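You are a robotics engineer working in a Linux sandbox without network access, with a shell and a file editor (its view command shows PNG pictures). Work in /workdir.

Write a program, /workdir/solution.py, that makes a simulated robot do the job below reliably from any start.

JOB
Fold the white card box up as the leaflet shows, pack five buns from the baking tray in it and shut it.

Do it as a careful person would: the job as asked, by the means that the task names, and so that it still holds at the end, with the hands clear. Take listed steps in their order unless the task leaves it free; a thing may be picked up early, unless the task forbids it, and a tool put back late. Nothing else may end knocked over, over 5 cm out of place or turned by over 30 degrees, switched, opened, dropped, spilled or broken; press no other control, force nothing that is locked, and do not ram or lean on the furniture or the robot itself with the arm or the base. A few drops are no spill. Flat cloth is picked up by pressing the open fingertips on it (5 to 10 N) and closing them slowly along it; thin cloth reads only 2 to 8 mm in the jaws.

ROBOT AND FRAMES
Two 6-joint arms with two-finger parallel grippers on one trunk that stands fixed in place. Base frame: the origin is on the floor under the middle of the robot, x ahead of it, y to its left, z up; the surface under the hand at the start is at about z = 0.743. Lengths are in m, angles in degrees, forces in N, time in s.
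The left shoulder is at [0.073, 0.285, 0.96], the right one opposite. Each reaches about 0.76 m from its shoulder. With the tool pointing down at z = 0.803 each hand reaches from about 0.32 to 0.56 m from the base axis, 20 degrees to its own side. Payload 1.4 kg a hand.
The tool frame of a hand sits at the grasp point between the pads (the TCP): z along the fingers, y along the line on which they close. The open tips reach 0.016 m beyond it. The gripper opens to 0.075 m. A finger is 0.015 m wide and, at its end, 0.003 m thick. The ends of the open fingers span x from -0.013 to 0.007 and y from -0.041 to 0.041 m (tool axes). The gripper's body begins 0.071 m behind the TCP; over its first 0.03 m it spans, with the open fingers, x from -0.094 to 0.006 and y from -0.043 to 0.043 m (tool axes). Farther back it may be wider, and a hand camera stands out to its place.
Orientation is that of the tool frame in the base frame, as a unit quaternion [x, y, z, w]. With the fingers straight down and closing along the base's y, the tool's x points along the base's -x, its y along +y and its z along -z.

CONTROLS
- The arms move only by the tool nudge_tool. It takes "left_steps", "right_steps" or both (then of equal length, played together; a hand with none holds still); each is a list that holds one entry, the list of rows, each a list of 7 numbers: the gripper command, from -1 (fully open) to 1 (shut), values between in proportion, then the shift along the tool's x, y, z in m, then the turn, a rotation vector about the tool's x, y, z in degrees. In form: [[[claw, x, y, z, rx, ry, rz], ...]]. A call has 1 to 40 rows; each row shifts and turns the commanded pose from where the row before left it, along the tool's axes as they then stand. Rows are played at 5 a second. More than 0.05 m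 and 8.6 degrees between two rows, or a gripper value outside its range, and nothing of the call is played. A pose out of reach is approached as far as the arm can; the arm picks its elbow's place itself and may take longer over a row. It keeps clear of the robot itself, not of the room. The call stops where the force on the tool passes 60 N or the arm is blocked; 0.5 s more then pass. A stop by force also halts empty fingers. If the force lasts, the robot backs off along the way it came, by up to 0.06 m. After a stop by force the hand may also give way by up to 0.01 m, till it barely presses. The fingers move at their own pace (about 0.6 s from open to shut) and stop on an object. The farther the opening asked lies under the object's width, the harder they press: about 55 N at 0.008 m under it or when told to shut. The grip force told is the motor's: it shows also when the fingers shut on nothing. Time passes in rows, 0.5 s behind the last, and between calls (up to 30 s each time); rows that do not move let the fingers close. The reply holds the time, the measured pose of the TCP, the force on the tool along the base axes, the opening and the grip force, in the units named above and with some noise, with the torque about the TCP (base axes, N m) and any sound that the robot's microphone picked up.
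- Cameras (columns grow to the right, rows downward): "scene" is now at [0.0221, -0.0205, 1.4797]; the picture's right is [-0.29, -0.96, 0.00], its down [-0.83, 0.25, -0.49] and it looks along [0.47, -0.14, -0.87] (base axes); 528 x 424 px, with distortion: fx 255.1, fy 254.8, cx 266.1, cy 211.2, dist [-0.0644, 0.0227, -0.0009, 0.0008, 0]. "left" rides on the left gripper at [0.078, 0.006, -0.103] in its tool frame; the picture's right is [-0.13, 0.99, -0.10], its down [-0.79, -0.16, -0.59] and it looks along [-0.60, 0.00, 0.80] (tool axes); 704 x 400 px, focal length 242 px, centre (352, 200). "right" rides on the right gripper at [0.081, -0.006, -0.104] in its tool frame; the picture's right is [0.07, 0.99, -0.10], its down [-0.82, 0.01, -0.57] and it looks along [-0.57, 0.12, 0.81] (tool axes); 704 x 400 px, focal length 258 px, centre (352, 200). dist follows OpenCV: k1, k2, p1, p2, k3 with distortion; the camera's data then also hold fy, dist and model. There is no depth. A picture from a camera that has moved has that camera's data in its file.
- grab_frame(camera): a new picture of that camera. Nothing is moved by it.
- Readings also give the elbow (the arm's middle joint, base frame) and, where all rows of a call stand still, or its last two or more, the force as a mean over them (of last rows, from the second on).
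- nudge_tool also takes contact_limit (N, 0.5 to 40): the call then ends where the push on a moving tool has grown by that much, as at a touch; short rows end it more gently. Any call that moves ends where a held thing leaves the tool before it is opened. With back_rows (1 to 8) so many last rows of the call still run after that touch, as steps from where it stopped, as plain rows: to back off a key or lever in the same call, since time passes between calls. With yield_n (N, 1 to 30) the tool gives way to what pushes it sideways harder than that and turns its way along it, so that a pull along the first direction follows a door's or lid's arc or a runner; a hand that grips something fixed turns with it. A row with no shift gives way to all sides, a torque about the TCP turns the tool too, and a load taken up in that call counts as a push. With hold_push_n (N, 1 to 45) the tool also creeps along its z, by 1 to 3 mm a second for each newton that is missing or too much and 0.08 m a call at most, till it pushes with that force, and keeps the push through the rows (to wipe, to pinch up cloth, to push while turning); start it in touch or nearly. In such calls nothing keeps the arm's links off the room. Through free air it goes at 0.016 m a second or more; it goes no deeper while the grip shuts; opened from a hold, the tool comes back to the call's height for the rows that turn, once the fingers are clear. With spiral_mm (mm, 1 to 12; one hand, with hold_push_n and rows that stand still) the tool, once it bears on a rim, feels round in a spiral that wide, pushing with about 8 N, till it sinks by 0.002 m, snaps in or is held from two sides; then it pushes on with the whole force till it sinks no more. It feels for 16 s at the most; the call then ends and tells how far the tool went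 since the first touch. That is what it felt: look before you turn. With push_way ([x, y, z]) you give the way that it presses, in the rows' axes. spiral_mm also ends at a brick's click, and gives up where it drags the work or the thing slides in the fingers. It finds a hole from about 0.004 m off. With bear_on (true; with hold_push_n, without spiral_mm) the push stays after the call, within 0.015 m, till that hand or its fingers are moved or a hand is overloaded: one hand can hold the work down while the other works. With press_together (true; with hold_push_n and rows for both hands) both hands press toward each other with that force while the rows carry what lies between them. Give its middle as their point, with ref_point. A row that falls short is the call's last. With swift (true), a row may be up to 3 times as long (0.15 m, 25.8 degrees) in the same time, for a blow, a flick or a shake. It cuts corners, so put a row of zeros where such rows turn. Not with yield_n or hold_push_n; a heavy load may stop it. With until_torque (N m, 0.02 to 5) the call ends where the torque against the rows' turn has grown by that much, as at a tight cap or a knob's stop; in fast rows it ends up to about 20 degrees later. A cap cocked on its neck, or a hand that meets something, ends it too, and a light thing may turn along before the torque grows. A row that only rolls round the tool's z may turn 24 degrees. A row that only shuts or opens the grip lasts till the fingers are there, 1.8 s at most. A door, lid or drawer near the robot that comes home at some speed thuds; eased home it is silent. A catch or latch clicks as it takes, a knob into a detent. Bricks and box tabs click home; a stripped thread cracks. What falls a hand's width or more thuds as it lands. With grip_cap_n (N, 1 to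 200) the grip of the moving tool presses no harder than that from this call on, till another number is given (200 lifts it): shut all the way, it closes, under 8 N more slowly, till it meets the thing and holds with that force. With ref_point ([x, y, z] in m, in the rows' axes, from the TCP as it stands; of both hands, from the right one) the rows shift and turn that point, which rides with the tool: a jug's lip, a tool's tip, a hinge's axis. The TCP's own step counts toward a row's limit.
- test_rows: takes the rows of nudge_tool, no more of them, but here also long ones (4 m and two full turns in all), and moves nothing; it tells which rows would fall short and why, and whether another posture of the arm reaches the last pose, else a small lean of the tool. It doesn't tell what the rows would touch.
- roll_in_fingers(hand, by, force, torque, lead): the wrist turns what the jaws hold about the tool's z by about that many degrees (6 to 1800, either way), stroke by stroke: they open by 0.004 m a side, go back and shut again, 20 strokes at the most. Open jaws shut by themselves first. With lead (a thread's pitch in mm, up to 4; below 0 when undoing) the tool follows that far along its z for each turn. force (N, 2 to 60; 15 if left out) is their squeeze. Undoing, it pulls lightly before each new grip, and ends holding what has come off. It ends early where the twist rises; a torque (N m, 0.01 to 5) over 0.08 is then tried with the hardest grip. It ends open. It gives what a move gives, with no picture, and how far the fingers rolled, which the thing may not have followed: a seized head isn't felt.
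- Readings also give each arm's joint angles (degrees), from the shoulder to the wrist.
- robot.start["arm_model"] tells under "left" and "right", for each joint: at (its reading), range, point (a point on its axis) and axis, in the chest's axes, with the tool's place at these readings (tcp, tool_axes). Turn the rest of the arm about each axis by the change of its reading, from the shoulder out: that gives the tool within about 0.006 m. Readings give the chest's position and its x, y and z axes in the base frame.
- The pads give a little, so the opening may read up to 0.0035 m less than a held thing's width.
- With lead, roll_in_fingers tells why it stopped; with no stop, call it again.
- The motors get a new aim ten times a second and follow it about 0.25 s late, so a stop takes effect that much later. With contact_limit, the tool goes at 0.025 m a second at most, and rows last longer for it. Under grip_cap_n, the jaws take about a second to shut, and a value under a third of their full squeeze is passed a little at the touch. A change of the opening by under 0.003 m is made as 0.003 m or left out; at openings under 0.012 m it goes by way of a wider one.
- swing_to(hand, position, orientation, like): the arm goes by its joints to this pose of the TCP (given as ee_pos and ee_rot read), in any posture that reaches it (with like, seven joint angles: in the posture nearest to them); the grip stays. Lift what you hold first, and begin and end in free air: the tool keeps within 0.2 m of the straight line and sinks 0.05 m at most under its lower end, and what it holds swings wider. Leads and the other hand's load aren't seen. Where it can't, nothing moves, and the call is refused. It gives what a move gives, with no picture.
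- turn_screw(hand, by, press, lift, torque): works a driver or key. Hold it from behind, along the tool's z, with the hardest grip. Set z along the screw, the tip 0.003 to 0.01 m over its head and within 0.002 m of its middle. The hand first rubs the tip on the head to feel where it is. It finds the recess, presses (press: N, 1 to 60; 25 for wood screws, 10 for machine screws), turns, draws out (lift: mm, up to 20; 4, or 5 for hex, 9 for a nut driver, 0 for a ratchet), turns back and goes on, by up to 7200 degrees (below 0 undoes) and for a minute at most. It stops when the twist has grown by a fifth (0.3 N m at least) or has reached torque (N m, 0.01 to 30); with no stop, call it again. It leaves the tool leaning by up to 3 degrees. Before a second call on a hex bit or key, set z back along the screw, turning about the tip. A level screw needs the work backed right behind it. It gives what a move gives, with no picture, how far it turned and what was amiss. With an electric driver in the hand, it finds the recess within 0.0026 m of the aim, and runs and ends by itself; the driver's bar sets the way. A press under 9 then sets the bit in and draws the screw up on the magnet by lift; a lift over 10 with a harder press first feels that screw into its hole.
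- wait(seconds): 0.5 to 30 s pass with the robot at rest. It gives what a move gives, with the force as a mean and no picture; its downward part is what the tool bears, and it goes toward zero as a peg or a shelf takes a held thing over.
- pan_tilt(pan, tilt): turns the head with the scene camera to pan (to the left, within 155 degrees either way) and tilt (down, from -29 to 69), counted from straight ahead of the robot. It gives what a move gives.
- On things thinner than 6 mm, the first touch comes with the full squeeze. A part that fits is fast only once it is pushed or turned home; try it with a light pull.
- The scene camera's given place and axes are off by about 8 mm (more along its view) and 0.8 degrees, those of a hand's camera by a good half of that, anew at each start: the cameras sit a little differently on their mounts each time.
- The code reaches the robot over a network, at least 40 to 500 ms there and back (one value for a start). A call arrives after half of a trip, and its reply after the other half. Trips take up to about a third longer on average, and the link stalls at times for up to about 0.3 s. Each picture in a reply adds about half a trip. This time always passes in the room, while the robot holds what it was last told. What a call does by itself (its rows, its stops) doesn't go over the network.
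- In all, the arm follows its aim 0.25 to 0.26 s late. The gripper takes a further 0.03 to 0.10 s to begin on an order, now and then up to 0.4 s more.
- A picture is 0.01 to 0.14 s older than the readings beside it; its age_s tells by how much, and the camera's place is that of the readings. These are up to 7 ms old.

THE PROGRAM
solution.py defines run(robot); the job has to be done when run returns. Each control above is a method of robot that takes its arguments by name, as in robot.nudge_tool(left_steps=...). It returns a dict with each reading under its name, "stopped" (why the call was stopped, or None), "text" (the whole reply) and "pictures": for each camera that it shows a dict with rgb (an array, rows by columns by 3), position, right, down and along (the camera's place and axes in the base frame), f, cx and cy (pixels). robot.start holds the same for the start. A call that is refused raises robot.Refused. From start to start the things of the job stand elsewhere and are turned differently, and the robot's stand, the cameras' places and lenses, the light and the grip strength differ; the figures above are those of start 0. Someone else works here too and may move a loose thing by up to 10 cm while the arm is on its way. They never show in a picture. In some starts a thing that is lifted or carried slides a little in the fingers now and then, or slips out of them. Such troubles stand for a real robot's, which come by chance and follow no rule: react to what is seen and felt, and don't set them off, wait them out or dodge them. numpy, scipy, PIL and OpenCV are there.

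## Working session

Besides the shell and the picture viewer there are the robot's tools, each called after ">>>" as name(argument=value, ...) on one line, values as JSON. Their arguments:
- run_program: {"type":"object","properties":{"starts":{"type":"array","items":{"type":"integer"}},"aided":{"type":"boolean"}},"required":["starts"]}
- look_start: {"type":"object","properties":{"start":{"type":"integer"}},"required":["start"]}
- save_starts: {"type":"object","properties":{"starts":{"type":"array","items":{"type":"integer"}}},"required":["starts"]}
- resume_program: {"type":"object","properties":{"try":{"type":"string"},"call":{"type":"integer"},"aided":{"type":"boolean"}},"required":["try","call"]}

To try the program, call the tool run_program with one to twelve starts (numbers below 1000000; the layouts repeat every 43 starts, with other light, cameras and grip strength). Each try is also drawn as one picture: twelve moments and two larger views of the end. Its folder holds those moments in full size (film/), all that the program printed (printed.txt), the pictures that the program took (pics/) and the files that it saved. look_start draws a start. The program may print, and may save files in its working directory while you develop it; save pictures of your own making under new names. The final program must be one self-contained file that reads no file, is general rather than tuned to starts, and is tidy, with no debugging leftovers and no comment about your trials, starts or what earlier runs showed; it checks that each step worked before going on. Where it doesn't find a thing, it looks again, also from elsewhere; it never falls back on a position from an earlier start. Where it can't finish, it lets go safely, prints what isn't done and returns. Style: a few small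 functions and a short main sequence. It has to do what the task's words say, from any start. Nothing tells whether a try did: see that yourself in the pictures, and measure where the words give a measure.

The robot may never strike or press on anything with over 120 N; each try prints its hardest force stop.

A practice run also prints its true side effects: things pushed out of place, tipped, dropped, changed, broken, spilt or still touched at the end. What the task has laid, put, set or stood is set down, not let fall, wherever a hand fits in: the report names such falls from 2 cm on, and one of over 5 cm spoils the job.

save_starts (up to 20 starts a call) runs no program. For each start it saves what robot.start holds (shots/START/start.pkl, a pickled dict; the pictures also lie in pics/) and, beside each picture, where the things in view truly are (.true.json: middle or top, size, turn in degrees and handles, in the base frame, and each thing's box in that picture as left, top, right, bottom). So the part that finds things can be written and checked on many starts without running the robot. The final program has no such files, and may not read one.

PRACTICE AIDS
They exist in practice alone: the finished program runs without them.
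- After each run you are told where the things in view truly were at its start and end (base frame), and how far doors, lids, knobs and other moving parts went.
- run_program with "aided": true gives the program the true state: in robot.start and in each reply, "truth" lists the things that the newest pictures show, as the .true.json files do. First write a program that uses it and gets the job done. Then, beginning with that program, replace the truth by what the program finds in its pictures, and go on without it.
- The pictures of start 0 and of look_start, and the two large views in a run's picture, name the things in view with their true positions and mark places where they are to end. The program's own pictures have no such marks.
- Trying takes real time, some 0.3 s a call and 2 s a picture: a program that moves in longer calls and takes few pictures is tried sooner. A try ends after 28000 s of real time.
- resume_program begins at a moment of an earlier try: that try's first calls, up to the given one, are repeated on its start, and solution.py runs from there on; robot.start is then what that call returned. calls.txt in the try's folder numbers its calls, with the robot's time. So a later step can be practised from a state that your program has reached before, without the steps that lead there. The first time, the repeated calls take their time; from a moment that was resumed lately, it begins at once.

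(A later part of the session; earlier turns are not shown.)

```bash
cd /workdir && ls && cat core.py
```

```text
brief.sh
cal2.pkl
core.py
crop.py
dev.py
e10.py
e11.py
e12.py
e13.py
e14.py
e15.py
e16.py
e17.py
e18.py
e8.py
e9.py
fold.py
fold0.py
fold1.py
fold2.py
j.py
lib0.py
mk.py
mont.py
off.py
old
ov.py
pics
runs
see.py
shots
show.py
solution.py
start0
stats.py
t1.py
t10.py
t11.py
t12.py
t2.py
t3.py
t4.py
t5.py
t6.py
t7.py
t8.py
t9.py
top.py
v
vis0.py
vis1.py
import math
import re
from contextlib import suppress

import cv2
import numpy as np
from numpy.linalg import inv, norm
from scipy.ndimage import map_coordinates
from scipy.optimize import least_squares
from scipy.spatial.transform import Rotation

# ---------------------------------------------------------------- frames (4 x 4, mm, degrees)

X, Y, Z = 0, 1, 2


def sin(angle):
    return math.sin(math.radians(angle))


def cos(angle):
    return math.cos(math.radians(angle))


def shift(x=0.0, y=0.0, z=0.0):
    frame = np.eye(4)
    frame[:3, 3] = x, y, z
    return frame


def turn(axis, angle):
    frame = np.eye(4)
    i, j = (axis + 1) % 3, (axis + 2) % 3
    c, s = cos(angle), sin(angle)
    frame[i, i], frame[i, j], frame[j, i], frame[j, j] = c, -s, s, c
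    return frame


def twist(frame):
    """A frame as six numbers: its shift and its rotation vector."""
    return np.r_[frame[:3, 3], Rotation.from_matrix(frame[:3, :3]).as_rotvec(degrees=True)]


def untwist(six):
    frame = shift(*six[:3])
    frame[:3, :3] = Rotation.from_rotvec(six[3:6], degrees=True).as_matrix()
    return frame


def carry(frame, points):
    return np.asarray(points, float) @ frame[:3, :3].T + frame[:3, 3]


# ---------------------------------------------------------------- the box

def mirrored(half):
    return half + [(-x, y) for x, y in half[::-1]]


def flipped(outline):
    return [(-x, y) for x, y in outline[::-1]]


FRONT_EAR = [(47.3, 0), (47.3, 38.5), (36.5, 59.2), (2.5, 59.2), (2.5, 0)]
BACK_EAR = [(47.3, 0), (47.3, 36.5), (36.5, 56.2), (2.5, 56.2), (2.5, 0)]
WING = [(175.3, 0), (159.3, 40.7), (51, 40.7), (23.3, 26.5), (9, 13), (5.4, 0)]
SIDE = mirrored([(93.2, 0), (93.2, 49.5)])

# Panel: parent, place of its crease on the parent (x, y, heading), outline.
# A panel's x runs along its crease, its y away from the crease, its z out of its inner face.
PANELS = {
    "base": (None, (0, 0, 0), mirrored([(91.5, -96.5), (91.5, 96.5)])),
    "left side": ("base", (-91.5, 0, 90), SIDE),
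    "right side": ("base", (91.5, 0, -90), SIDE),
    "left front ear": ("left side", (-93.2, 0, 90), FRONT_EAR),
    "right front ear": ("right side", (93.2, 0, -90), flipped(FRONT_EAR)),
    "left back ear": ("left side", (93.2, 0, -90), flipped(BACK_EAR)),
    "right back ear": ("right side", (-93.2, 0, 90), BACK_EAR),
    "front wall": ("base", (0, -96.5, 180), mirrored([(93, 0), (93, 49)])),
    "wall top": ("front wall", (0, 49, 0), mirrored([(88, 0), (88, 6.7)])),
    "inner wall": ("wall top", (0, 6.7, 0), mirrored([(88, 0), (86, 45.7), (69, 45.7), (67, 48.7), (35, 48.7), (33, 45.7)])),
    "back wall": ("base", (0, 96.5, 0), mirrored([(91, 0), (91, 49.8)])),
    "lid": ("back wall", (0, 49.8, 0), mirrored([(87, 0), (87, 182.3)])),
    "left lid wing": ("lid", (-87, 0, 90), WING),
    "right lid wing": ("lid", (87, 0, -90), flipped(WING)),
    "lid flap": ("lid", (0, 182.3, 0), mirrored([(81, 0), (70, 40.4)])),
}


class Box:
    """Where the box is (the middle of its base) and how far each crease is folded."""

    def __init__(self, pose):
        self.pose = pose
        self.angles = dict.fromkeys(PANELS, 0.0)

    def crease(self, name):
        parent, (x, y, heading), _ = PANELS[name]
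        return (self.panel(parent) if parent else self.pose) @ shift(x, y) @ turn(Z, heading)

    def panel(self, name):
        return self.crease(name) @ turn(X, self.angles[name])

    def corners(self, name):
        return carry(self.panel(name), np.pad(PANELS[name][2], ((0, 0), (0, 1))))

    def level(self, height):
        return self.pose[Z, 3] + height


def carried_by(name):
    return [name] + [other for child in PANELS if PANELS[child][0] == name for other in carried_by(child)]


def depth(name):
    return max(y for _, y in PANELS[name][2])


# ---------------------------------------------------------------- the arms

OPEN = 75
TOOL = shift(z=16) @ turn(Y, 180)  # the TCP in a hand's frame, which lies between the tips, z up the fingers
STIFFNESS = np.radians([80e3, 80e3, 80e3, 10e3, 10e3, 10e3]) * np.pi / 180
FRICTION = np.array([0.13, 0.25, 0.25, 0.2, 0.2, 0.2])  # degrees by which each joint trails its aim
UPPER_ARM, FOREARM, ELBOW_CRANK = 264.0, 252.3, 13.8


class Failed(Exception):
    pass


class Arm:
    def __init__(self, robot, side):
        model = robot.start["arm_model"][side]
        self.robot, self.side, self.reply = robot, side, robot.start
        self.foot = shift(*1000 * np.add(model["point"][0], robot.start["chest position"])[:2], 1000 * robot.start["chest position"][2])
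        self.limits = np.delete(model["range"], 2, axis=0)
        self.offsets = self.usual = self.lag = np.zeros(6)
        self.bracket = self.drift = np.eye(4)
        self.sent, self.width = self.reading(), self.opening()
        self.forget()

    def forget(self):
        self.queue, self.aim, self.load = [], self.pose(), np.zeros((3, 2))

    def fail(self, why):
        self.forget()
        raise Failed(f"the {self.side} arm {why}")

    def opening(self):
        return 1000 * self.reply[self.side + "_gripper_width"]

    def reading(self):
        tcp = shift(*np.multiply(1000, self.reply[self.side + "_ee_pos"]))
        tcp[:3, :3] = Rotation.from_quat(self.reply[self.side + "_ee_rot"]).as_matrix()
        return self.drift @ tcp @ inv(TOOL)

    def pose(self):
        return self.forward(self.joints(self.reading()) + self.offsets)

    def correct(self, play):
        self.offsets = self.usual + play
        self.aim, self.sent = self.pose(), self.forward(self.joints(self.reading()) + self.lag)

    def rebase(self, move):
        self.foot, self.drift, self.sent, self.aim = move @ self.foot, move @ self.drift, move @ self.sent, move @ self.aim

    def forward(self, q):
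        elbow = self.foot @ turn(Z, -q[0]) @ shift(20) @ turn(Y, q[1]) @ shift(z=UPPER_ARM)
        wrist = elbow @ turn(Y, q[2] - ELBOW_CRANK) @ shift(z=FOREARM) @ turn(Y, q[3] + ELBOW_CRANK - 180)
        return wrist @ shift(z=-74) @ turn(X, q[4] - 90) @ turn(Z, q[5]) @ shift(-44, 0, -182.7)

    def joints(self, pose):
        wrist = inv(self.foot) @ pose @ shift(44, 0, 182.7)
        swing = -math.degrees(math.atan2(wrist[Y, 3], wrist[X, 3]))
        wrist = turn(Z, swing) @ wrist
        pitch = math.atan2(wrist[X, Z], wrist[Z, Z])
        out, up = wrist[X, 3] + 74 * math.sin(pitch) - 20, wrist[Z, 3] + 74 * math.cos(pitch)
        bend = math.acos(np.clip((out ** 2 + up ** 2 - UPPER_ARM ** 2 - FOREARM ** 2) / (2 * UPPER_ARM * FOREARM), -1, 1))
        rise = math.atan2(out, up) - math.atan2(FOREARM * math.sin(bend), UPPER_ARM + FOREARM * math.cos(bend))
        q = np.degrees([rise, bend, pitch - rise - bend, -math.asin(wrist[Y, Z]), math.atan2(wrist[Y, X], wrist[Y, Y])])
        return np.r_[swing, q + [0, ELBOW_CRANK, 180 - ELBOW_CRANK, 90, 0]]

    def levers(self, q):
        """How a degree of each joint shifts the hand, and turns its closing line."""
        return (np.array([self.forward(q + nudge) for nudge in np.eye(6)]) - self.forward(q))[:, :3, [3, Y]]

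    def needed_push(self, most):
        """The force that would bring the hand to its aim against what now holds it back."""
        levers = self.levers(self.joints(self.aim))[..., 0]
        push = self.load[:, 0] + np.linalg.solve(levers.T / STIFFNESS @ levers + np.eye(3), (self.aim - self.pose())[:3, 3])
        return push / max(1, norm(push) / most)

    def ease(self, poses):
        """Degrees by which the joints stay clear of their ends, and of a stretched elbow, over these poses."""
        q = np.array([self.joints(pose) - self.offsets for pose in poses])
        return min((q - self.limits[:, 0]).min(), (self.limits[:, 1] - q).min(), (q[:, 2].min() - 35) / 2)

    def handiest(self, poses, ways):
        """The first of these turns of the hand in which it takes all the poses with ease."""
        return max(ways, key=lambda way: min(8, self.ease([pose @ way for pose in poses])))

    def to(self, pose=None, width=None, push=(0, 0, 0), at=0, step=30, rows=1):
        """Queue a straight move. The soft joints are aimed beyond the pose, so that they overcome their
        friction and the hand exerts the force `push` at the point `at` mm along its closing line."""
        start, before = self.aim, self.load
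        self.aim, self.load = start if pose is None else pose, np.outer(push, [1, at])
        self.width = self.width if width is None else width
        way = twist(inv(start) @ self.aim)
        rows = math.ceil(max(rows, norm(way[:3]) / step, norm(way[3:]) / 8, norm(push - before[:, 0]) / 7))
        q = self.joints(start)
        for part in np.arange(1, rows + 1) / rows:
            goal = start @ untwist(way * part)
            if self.ease([goal]) < -3:
                self.fail("can't reach its work")
            self.lag, q = np.clip(self.lag + self.joints(goal) - q, -FRICTION, FRICTION), self.joints(goal)
            levers = self.levers(q)
            beyond = np.tensordot(levers, before + part * (self.load - before)) / STIFFNESS
            beyond /= max(1, norm(beyond @ levers[..., 0]) / 165)
            self.queue.append((self.forward(q - self.offsets + self.lag + beyond), self.width))
        return self

    def travel(self, pose, level, width=OPEN):
        """Queue a move to a pose by way of the height `level`."""
        if self.aim[Z, 3] < level:
            self.to(shift(z=level - self.aim[Z, 3]) @ self.aim)
        here, there = self.joints(self.aim), self.joints(shift(z=max(0, level - pose[Z, 3])) @ pose)
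        for q in np.linspace(here, there, 2 + int(max(norm(there - here) / 8, norm((pose - self.aim)[:2, 3]) / 45)))[1:]:
            self.to(self.forward(q), width, step=48)
        return self.to(pose)

    def go(self, grip=200):
        """Play what is queued, squeezing with at most `grip` N."""
        while self.queue:
            rows, sent = [], self.sent
            while len(rows) < min(40, len(self.queue)):
                pose, width = self.queue[len(rows)]
                way = twist(inv(sent @ TOOL) @ pose @ TOOL)
                parts = math.ceil(max(1, norm(way[:3]) / 49, norm(way[3:]) / 8.5))
                sent = sent @ TOOL @ untwist(way / parts) @ inv(TOOL)
                if parts > 1:
                    self.queue.insert(len(rows), (sent, width))
                rows.append(np.r_[np.clip(1 - 2 * width / OPEN, -1, 1), way[:3] / parts / 1000, way[3:] / parts].tolist())
            if self.side + " hand would fall short" in self.robot.test_rows(**{self.side + "_steps": [rows]}):
                self.fail("has no room for its work")
            self.reply, self.sent = self.robot.nudge_tool(**{self.side + "_steps": [rows]}, grip_cap_n=grip), sent
            if self.reply["stopped"]:
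                self.sent = self.reading()
                if "left the tool" not in self.reply["stopped"]:
                    self.fail("was stopped on its way")
                rows = rows[:int(re.search(r"row (\d+)", self.reply["stopped"])[1])]
            del self.queue[:len(rows)]
```

```bash
cd /workdir && cat see.py
```

```text
# ---------------------------------------------------------------- seeing

FINGER = [(x, y, z) for z, xs, ys in ((-3, (-9, 8), (35, 43)), (35, (-9, 36), (35, 56)), (90, (-14, 80), (35, 76))) for x in xs for y in ys]
GRIPPER = [FINGER, np.multiply(FINGER, [1, -1, 1]), [(x, y, z) for x in (-14, 95) for y in (-76, 76) for z in (80, 125)]]
TABLE = 742
PLAY = (0.15, 0.2, 0.25, 0.4, 0.5, 0.3)  # degrees by which the joints' offsets change from pose to pose
SLACK = np.array([0.5, 0.4, 0.6, 3, 3, 3])  # and how large they may be
SLOTS = [[(x, -92.4), (x + 35.5, -92.4), (x + 35.5, -88.3), (x, -88.3)] for x in (-68.5, 33)]


def unit(vectors):
    return vectors / (norm(vectors, axis=-1, keepdims=True) + 1e-9)


def pick(image, pixels):
    return cv2.remap(image, np.float32(pixels), None, cv2.INTER_LINEAR)


def marks_on(name):
    """Points on a panel's edges as rows of x, y, the edge's direction, and whether it is a crease."""
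    hinges = [(x, y, -sin(heading), cos(heading)) for parent, (x, y, heading), _ in PANELS.values() if parent == name]
    rows = []
    for loop in [PANELS[name][2]] + ([slot[::-1] for slot in SLOTS] if name == "base" else []):
        for a, b in zip(np.array(loop, float), np.roll(loop, -1, axis=0)):
            way = (b - a) / norm(b - a)
            for point in a + np.arange(3, norm(b - a) - 2, 4)[:, None] * way:
                if all(abs((point[0] - x) * dx + (point[1] - y) * dy) > 0.01 for x, y, dx, dy in hinges):
                    rows.append([*point, *way, name != "base" and point[1] == 0])
    return np.array(rows)


MARKS = {name: marks_on(name) for name in PANELS}


def edges_of(box, eye, names=PANELS):
    """The marks on the faces that look at the eye: places, directions (card on the left), and crease flags."""
    parts = []
    for name in names:
        frame, marks = box.panel(name), MARKS[name]
        face = np.sign(frame[:3, Z] @ (eye - frame[:3, 3]))
        parts.append(np.c_[frame[:3, 3] + marks[:, :2] @ frame[:3, :2].T + 1.5 * face * frame[:3, Z],
                           face * marks[:, 2:4] @ frame[:3, :2].T, marks[:, 4] * (1 if abs(box.angles[name]) < 12 and name not in ("wall top", "inner wall") else 2)])
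    parts = np.concatenate(parts)
    return parts[:, :3], parts[:, 3:6], parts[:, 6]


def first_hit(box, eye, points):
    """How far behind (+) or before (-) each point its line of sight first meets the box, in mm."""
    nearest = np.full(len(points), np.inf)
    for name, (_, _, outline) in PANELS.items():
        to_panel = inv(box.panel(name))
        start, rays = carry(to_panel, eye), (points - eye) @ to_panel[:3, :3].T
        part = (1.5 * np.sign(start[Z]) - start[Z]) / (rays[:, Z] + 1e-9)
        hull = cv2.convexHull(np.float32(outline))[:, 0]
        normals = (np.roll(hull, -1, axis=0) - hull) @ [[0, -1], [1, 0]]
        within = ((start + part[:, None] * rays)[:, :2] @ normals.T < (hull * normals).sum(1)).all(1) & (part > 0)
        nearest[within] = np.minimum(nearest, part)[within]
    return (nearest - 1) * norm(points - eye, axis=1)


class View:
    def __init__(self, picture, arm=None):
        self.arm, self.rgb, self.play = arm, np.asarray(picture["rgb"]), np.zeros(6)
        self.soft = cv2.GaussianBlur(np.float32(self.rgb), (0, 0), 0.9) + 15
        self.hazy = cv2.GaussianBlur(self.soft.mean(2), (0, 0), 1.4)
        self.lens = np.array([[picture["f"], 0, picture["cx"] - 0.5], [0, picture.get("fy", picture["f"]), picture["cy"] - 0.5], [0, 0, 1]])
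        self.dist = np.array(picture.get("dist", [0] * 5), float)
        self.mount = shift(*np.multiply(1000, picture["position"]))
        self.mount[:3, :3] = Rotation.from_matrix(np.transpose([picture[axis] for axis in ("right", "down", "along")])).as_matrix()
        self.clear = np.ones(self.rgb.shape[:2], np.float32)
        if arm:
            self.mount, self.q = arm.bracket @ inv(arm.reading()) @ arm.drift @ self.mount, arm.joints(arm.reading())
            for part in GRIPPER:
                cv2.fillConvexPoly(self.clear, cv2.convexHull(np.int32(self.pixels(part, self.mount))), 0)

    def camera(self):
        return self.arm.forward(self.q + self.arm.usual + self.play) @ self.mount if self.arm else self.mount

    def pixels(self, points, camera=None):
        seen = carry(inv(self.camera() if camera is None else camera), points)
        x, y = np.clip(seen[:, :2] / np.maximum(seen[:, 2:], 1), -4, 4).T
        (k1, k2, p1, p2, k3), r2 = self.dist, x * x + y * y
        gain = 1 + r2 * (k1 + r2 * (k2 + r2 * k3)) + 2 * p1 * y + 2 * p2 * x
        return np.c_[x * gain + p2 * r2, y * gain + p1 * r2, np.ones(len(x))] @ self.lens[:2].T

    def on_level(self, pixels, z):
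        camera = self.camera()
        flat = cv2.undistortPoints(np.float64(pixels).reshape(-1, 1, 2), self.lens, self.dist)[:, 0]
        rays = np.c_[flat, np.ones(len(flat))] @ camera[:3, :3].T
        return camera[:3, 3] + rays * (z - camera[Z, 3]) / rays[:, 2:]

    def marks(self, box, names=PANELS, camera=None):
        """Each mark's pixel, outward direction, kind (0 edge on card, 1 crease, 2 none, 3 outline), and whether it is in sight."""
        camera = self.camera() if camera is None else camera
        eye = camera[:3, 3]
        points, ways, kinds = edges_of(box, eye, names)
        pixels = self.pixels(points, camera)
        across = unit((self.pixels(points + ways, camera) - pixels) @ [[0, 1], [-1, 0]])
        kinds[(kinds == 0) & np.isinf(first_hit(box, eye, points + 6 * unit(np.cross(ways, eye - points))))] = 3
        return pixels, across, np.int32(kinds), (first_hit(box, eye, points) > -4) & (kinds != 2) & (pick(self.clear, pixels[None])[0] > 0.99)

    def cardness(self, box):
        """How near each pixel comes to the colour that the box has in this picture."""
        spots = np.concatenate([carry(box.panel(name), np.pad(0.6 * marks[:, :2] + 0.4 * marks[:, :2].mean(0), ((0, 0), (0, 1)))) for name, marks in MARKS.items()])
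        spots = self.pixels(spots)[None]
        colours = np.r_[pick(self.soft, spots)[pick(self.clear, spots) > 0.99], [[200, 200, 200]]]
        shade = np.log(self.soft / np.float32(np.median(colours[colours.min(1) >= np.median(colours.min(1))], axis=0)))
        dimming = shade.mean(2)
        return np.exp(-16 * ((shade - dimming[..., None]) ** 2).sum(2)) * np.clip(5 * (dimming + 1.1), 0, 1)

    def profiles(self, box, steps, names=PANELS):
        """Across each mark in sight, how much the picture looks like that edge at each step (pixels)."""
        pixels, across, kinds, in_sight = self.marks(box, names)
        sample = lambda image, off: pick(image, pixels[:, None] + across[:, None] * (steps + off)[:, None])
        grooved, outermost = kinds[:, None] == 1, kinds[:, None] == 3
        strength = np.where(grooved, sample(self.hazy, 5) + sample(self.hazy, -5) - 2 * sample(self.hazy, 0), norm(sample(self.soft, 1) - sample(self.soft, -1), axis=-1))
        peaks = (strength > np.roll(strength, 1, axis=1)) & (strength >= np.roll(strength, -1, axis=1)) & (abs(steps) < steps[-1])
        peaks &= in_sight[:, None] & (sample(self.clear, -4) * sample(self.clear, 4) > 0.99)
        likely = np.where(grooved, sample(self.card, 0), sample(self.card, -3) * (1 - 0.7 * outermost * sample(self.card, 3)))
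        return pixels, across, in_sight, peaks * likely * strength / (sample(self.hazy, 0) + 1)


def slopes_of(view, box, place, state, names):
    """How each mark's pixel moves with each number of the state."""
    eye, moves = view.camera()[:3, 3], []
    for nudge in np.eye(len(state) + 1)[:, :-1]:
        place(state + 0.01 * nudge)
        moves.append(view.pixels(edges_of(box, eye, names)[0]))
    return 100 * (np.array(moves[:-1]) - moves[-1])


def fit_roughly(view, box, place, state, names):
    """Search widely for the state that has card inside the box's outline and none outside."""
    dice, spread = np.random.default_rng(0), 2.0
    for blur in (14, 10, 7, 5, 4, 3):
        place(state)
        pixels, across, kinds, in_sight = view.marks(box, names)
        used = np.flatnonzero(in_sight & (kinds == 3))[::2]
        if len(used) < 10:
            break
        tries = spread * dice.normal(size=(3000, len(state))) * dice.random((3000, 1)) ** 0.5
        spots = pixels[used] + np.tensordot(tries, slopes_of(view, box, place, state, names)[:, used], 1)
        card, reach = cv2.GaussianBlur(view.card, (0, 0), blur / 1.5), blur * across[used]
        scores = ((pick(card, spots - reach) - pick(card, spots + reach)) * pick(view.clear, spots + reach)).sum(1) - 0.3 * ((state + tries) ** 2).sum(1)
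        state, spread = state + tries[scores.argmax()], 0.65 * spread
    return state


def fit(views, box, place, state, names):
    """Refine the state till the box's edges lie on those in the views. Returns the share of them that were found."""
    for slack in (0.5, 0.3, 0.15, 0.05, 0, 0):
        rows, errors, count, steps = [], [], 0, np.linspace(-1, 1, 61) * (4 + 30 * slack)
        for view in views:
            place(state)
            _, across, in_sight, likeness = view.profiles(box, steps, names)
            slopes = (slopes_of(view, box, place, state, names) * across).sum(2).T
            likeness = likeness * np.exp(-(steps / (2 * slack * norm(slopes, axis=1, keepdims=True) + 3)) ** 4)
            found = likeness.max(1) > 0.07 + 0.15 * slack
            rows.append(slopes[found])
            errors.append(steps[likeness.argmax(1)][found])
            count += in_sight.sum()
        rows, errors, change = np.concatenate(rows), np.concatenate(errors), 0 * state
        for scale in np.geomspace(1 + 15 * slack, 0.7 + 3 * slack, 8):
            weights = 0.25 / (scale ** 2 + (errors - rows @ change) ** 2)
            change = np.linalg.solve(rows.T * weights @ rows + np.eye(len(state)), rows.T * weights @ errors - state)
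        state = state + change
    place(state)
    return (abs(errors - rows @ change) < 1.5).sum() / max(count, 60)


def true_up_bracket(arm, views):
    """Shift the hand camera so that the open fingertips lie where it sees them, dark in all the views."""
    tips, view, seen = np.array([[-5.2, -39, 0], [-5.2, 39, 0]]), views[0], []
    brightest = np.max([view.rgb for view in views], axis=(0, 3))
    for tip, behind in zip(view.pixels(tips, view.mount), view.pixels(tips + [3, 0, 10], view.mount)):
        ahead = (tip - behind) / norm(tip - behind)
        patch = cv2.resize(cv2.getRectSubPix(brightest, (71, 71), tuple(tip)), None, fx=4, fy=4, interpolation=cv2.INTER_CUBIC)
        dark = np.uint8(patch < np.percentile(patch, [8, 55]).mean())
        blobs = cv2.connectedComponents(cv2.morphologyEx(dark, cv2.MORPH_OPEN, cv2.getStructuringElement(cv2.MORPH_ELLIPSE, (15, 15))))[1]
        finger = (np.argwhere(blobs == 1 + np.bincount(blobs[-1], minlength=2)[1:].argmax())[:, ::-1] + 0.5) / 4 - 35.5 + tip
        reach = finger @ ahead
        end = finger[reach > reach.max() - 2].mean(0)
        seen.append(end + ahead * (reach.max() - end @ ahead))
    move = shift(*least_squares(lambda by: (view.pixels(tips, shift(*by) @ view.mount) - seen).ravel(), np.zeros(3)).x)
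    arm.bracket = move @ arm.bracket
    for view in views:
        view.mount = move @ view.mount


def glance(arm):
    arm.view = View(arm.robot.grab_frame(camera=arm.side)["pictures"][arm.side], arm)
    return arm.view


def views_from(arm, spots):
    """A view from each of the spots for which the arm has room."""
    for spot in spots:
        with suppress(Failed):
            arm.travel(spot, spot[Z, 3]).to().go()
            yield glance(arm)


def match(views, box, moved, rise=0, slack=(0,) * 6, loose=(), names=PANELS):
    """Fit the box's pose, the angles of the loose creases and the arm's joint offsets to the views.
    `moved`, `rise` and `slack` tell how far off the box's place, its height and the offsets may be."""
    arm, pose, angles = views[0].arm, box.pose, dict(box.angles)
    usual, plays = arm.usual if arm else 0, np.concatenate([view.play / PLAY for view in views])
    doubt = np.r_[moved, moved, rise, min(moved / 3, 3), slack, PLAY * len(views), [4] * len(loose)]

    def place(state):
        numbers = state * doubt
        box.pose = pose @ shift(*numbers[:3]) @ turn(Z, numbers[3])
        box.angles.update({name: angles[name] + more for name, more in zip(loose, numbers[10 + len(plays):])})
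        if arm:
            arm.usual = usual + numbers[4:10]
            for view, play in zip(views, numbers[10:10 + len(plays)].reshape(-1, 6)):
                view.play = play

    state = np.r_[np.zeros(10), plays, np.zeros(len(loose))]
    for view in views:
        view.card = view.cardness(box)
    if moved > 3 and len(views) == 1:
        state = fit_roughly(views[0], box, place, state, names)
    return fit(views, box, place, state, names)


def support(view, box, name, angle):
    box.angles[name] = angle
    _, _, in_sight, likeness = view.profiles(box, np.linspace(-3, 3, 13), carried_by(name))
    return (np.minimum(likeness.max(1), 0.2) - 0.06)[in_sight].sum()


def read_box(view, box, loose=(), moved=6):
    steady = [name for name in PANELS if not any(name in carried_by(other) for other in loose)]
    match([view], box, moved, names=steady)
    for name in loose:
        box.angles[name] = max(range(-36 if "ear" in name else -3, 125, 3), key=lambda angle: support(view, box, name, angle))
    return match([view], box, 2, loose=loose)


def viewpoints(arm, box, loose):
    """Poses near the hand's own from which it sees the box, and how the loose creases stand; the best first."""
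    def worth(pose):
        camera = pose @ arm.view.mount
        pixels, across, kinds, in_sight = arm.view.marks(box, camera=camera)
        ways = edges_of(box, camera[:3, 3])[1][in_sight & (kinds == 3), :2]
        worth = math.log(1 + np.linalg.eigvalsh(ways.T @ ways)[0]) - norm((pose - arm.aim)[:3, 3]) / 250
        for name in loose:
            box.angles[name] += 8
            moves = ((arm.view.pixels(edges_of(box, camera[:3, 3])[0], camera) - pixels) * across).sum(1)
            box.angles[name] -= 8
            worth += math.log(1 + (np.minimum(moves ** 2, 36) * np.where(kinds == 3, 1, 0.3))[in_sight].sum())
        return worth

    raised = shift(z=max(0, box.level(95) - arm.aim[Z, 3])) @ arm.aim
    poses = [shift(x, y) @ raised for x in (-120, -60, 0, 60) for y in (-140, -70, 0, 70, 140)]
    return sorted((pose for pose in poses if arm.ease([pose]) > 3 and 240 < pose[X, 3] < max(500, raised[X, 3] + 1)), key=worth, reverse=True)


def look(arm, box, loose=()):
    """Bring the box's pose and the angles of the loose creases up to date, from as many places as it takes."""
    pose, angles = box.pose, box.angles
    for moved, view in zip((8, 20, 45, 45), views_from(arm, viewpoints(arm, box, loose))):
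        box.pose, box.angles = pose, dict(angles)
        share = read_box(view, box, loose, moved)
        if share > 0.5:
            arm.correct(view.play / 2)
            return share
    raise Failed("the box is not to be seen")


def approach(arm, box, pose, level=80, width=OPEN):
    """Go to a pose close to the work, and take out what is left of the errors from there."""
    arm.travel(pose, box.level(level), width).to().go()
    before = box.pose
    share = read_box(glance(arm), box)
    if share > 0.45:
        arm.correct(arm.view.play)
    else:
        box.pose = before
    return share


def from_above(view, z, pitch=4):
    """The picture laid onto a level, and the place of each of its pixels."""
    places = np.stack(np.meshgrid(np.arange(0, 900, pitch), np.arange(-640, 880, pitch), [z], indexing="ij"), -1)[:, :, 0]
    pixels = np.float32(view.pixels(places.reshape(-1, 3))).reshape(*places.shape[:2], 2)
    return cv2.remap(view.rgb, pixels, None, cv2.INTER_LINEAR), places


def find_blank(view):
    image, places = from_above(view, TABLE)
    white = np.minimum(np.float32(image.min(2)) / (image.max(2) + np.float32(40)), 0.62)
    guesses = []
    for heading in range(-60, 61, 3):
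        blank, shape = Box(turn(Z, heading)), np.zeros((201, 201), np.float32)
        for name in PANELS:
            cv2.fillPoly(shape, [np.int32(blank.corners(name)[:, 1::-1] / 4 + 100.5)], 1)
        rim = cv2.dilate(shape, np.ones((9, 9))) - shape
        scores = cv2.filter2D(white, -1, shape / shape.sum() - rim / rim.sum())
        guesses.append((scores.max(), heading, *places[np.unravel_index(scores.argmax(), scores.shape)]))
    _, heading, *place = max(guesses)
    box = Box(shift(*place) @ turn(Z, heading))
    return box, match([view], box, 3, 3)


def calibrate(arm, box, spots):
    """Learn the arm's joint offsets, and the box's pose by that arm, from several views."""
    views = []
    for spot in spots:
        arm.travel(box.pose @ spot, box.level(110)).to().go()
        views.append(glance(arm))
    true_up_bracket(arm, views)
    for count, view in enumerate(views, 1):
        match([view], box, 20 / count, 8 / count, SLACK / count)
        share = match(views[:count], box, 15, 6, SLACK)
    arm.correct(0)
    return share


def survey(robot, left):
    robot.pan_tilt(pan=12, tilt=58)
    box, share = find_blank(View(robot.grab_frame(camera="scene")["pictures"]["scene"]))
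    G["box"] = box
    calibrate(left, box, [shift(0, 70, 110) @ turn(Z, -90), shift(40, 20, 120) @ turn(Y, -20) @ turn(Z, 70), shift(-70, 120, 130) @ turn(Y, 15)])
    move = shift(*(left.reading() - left.pose())[:3, 3])
    left.rebase(move)
    box.pose = move @ box.pose
    return box


def bring_in(arm, box, spots):
    known = box.pose
    calibrate(arm, box, spots)
    arm.rebase(known @ inv(box.pose))
    box.pose = known
```

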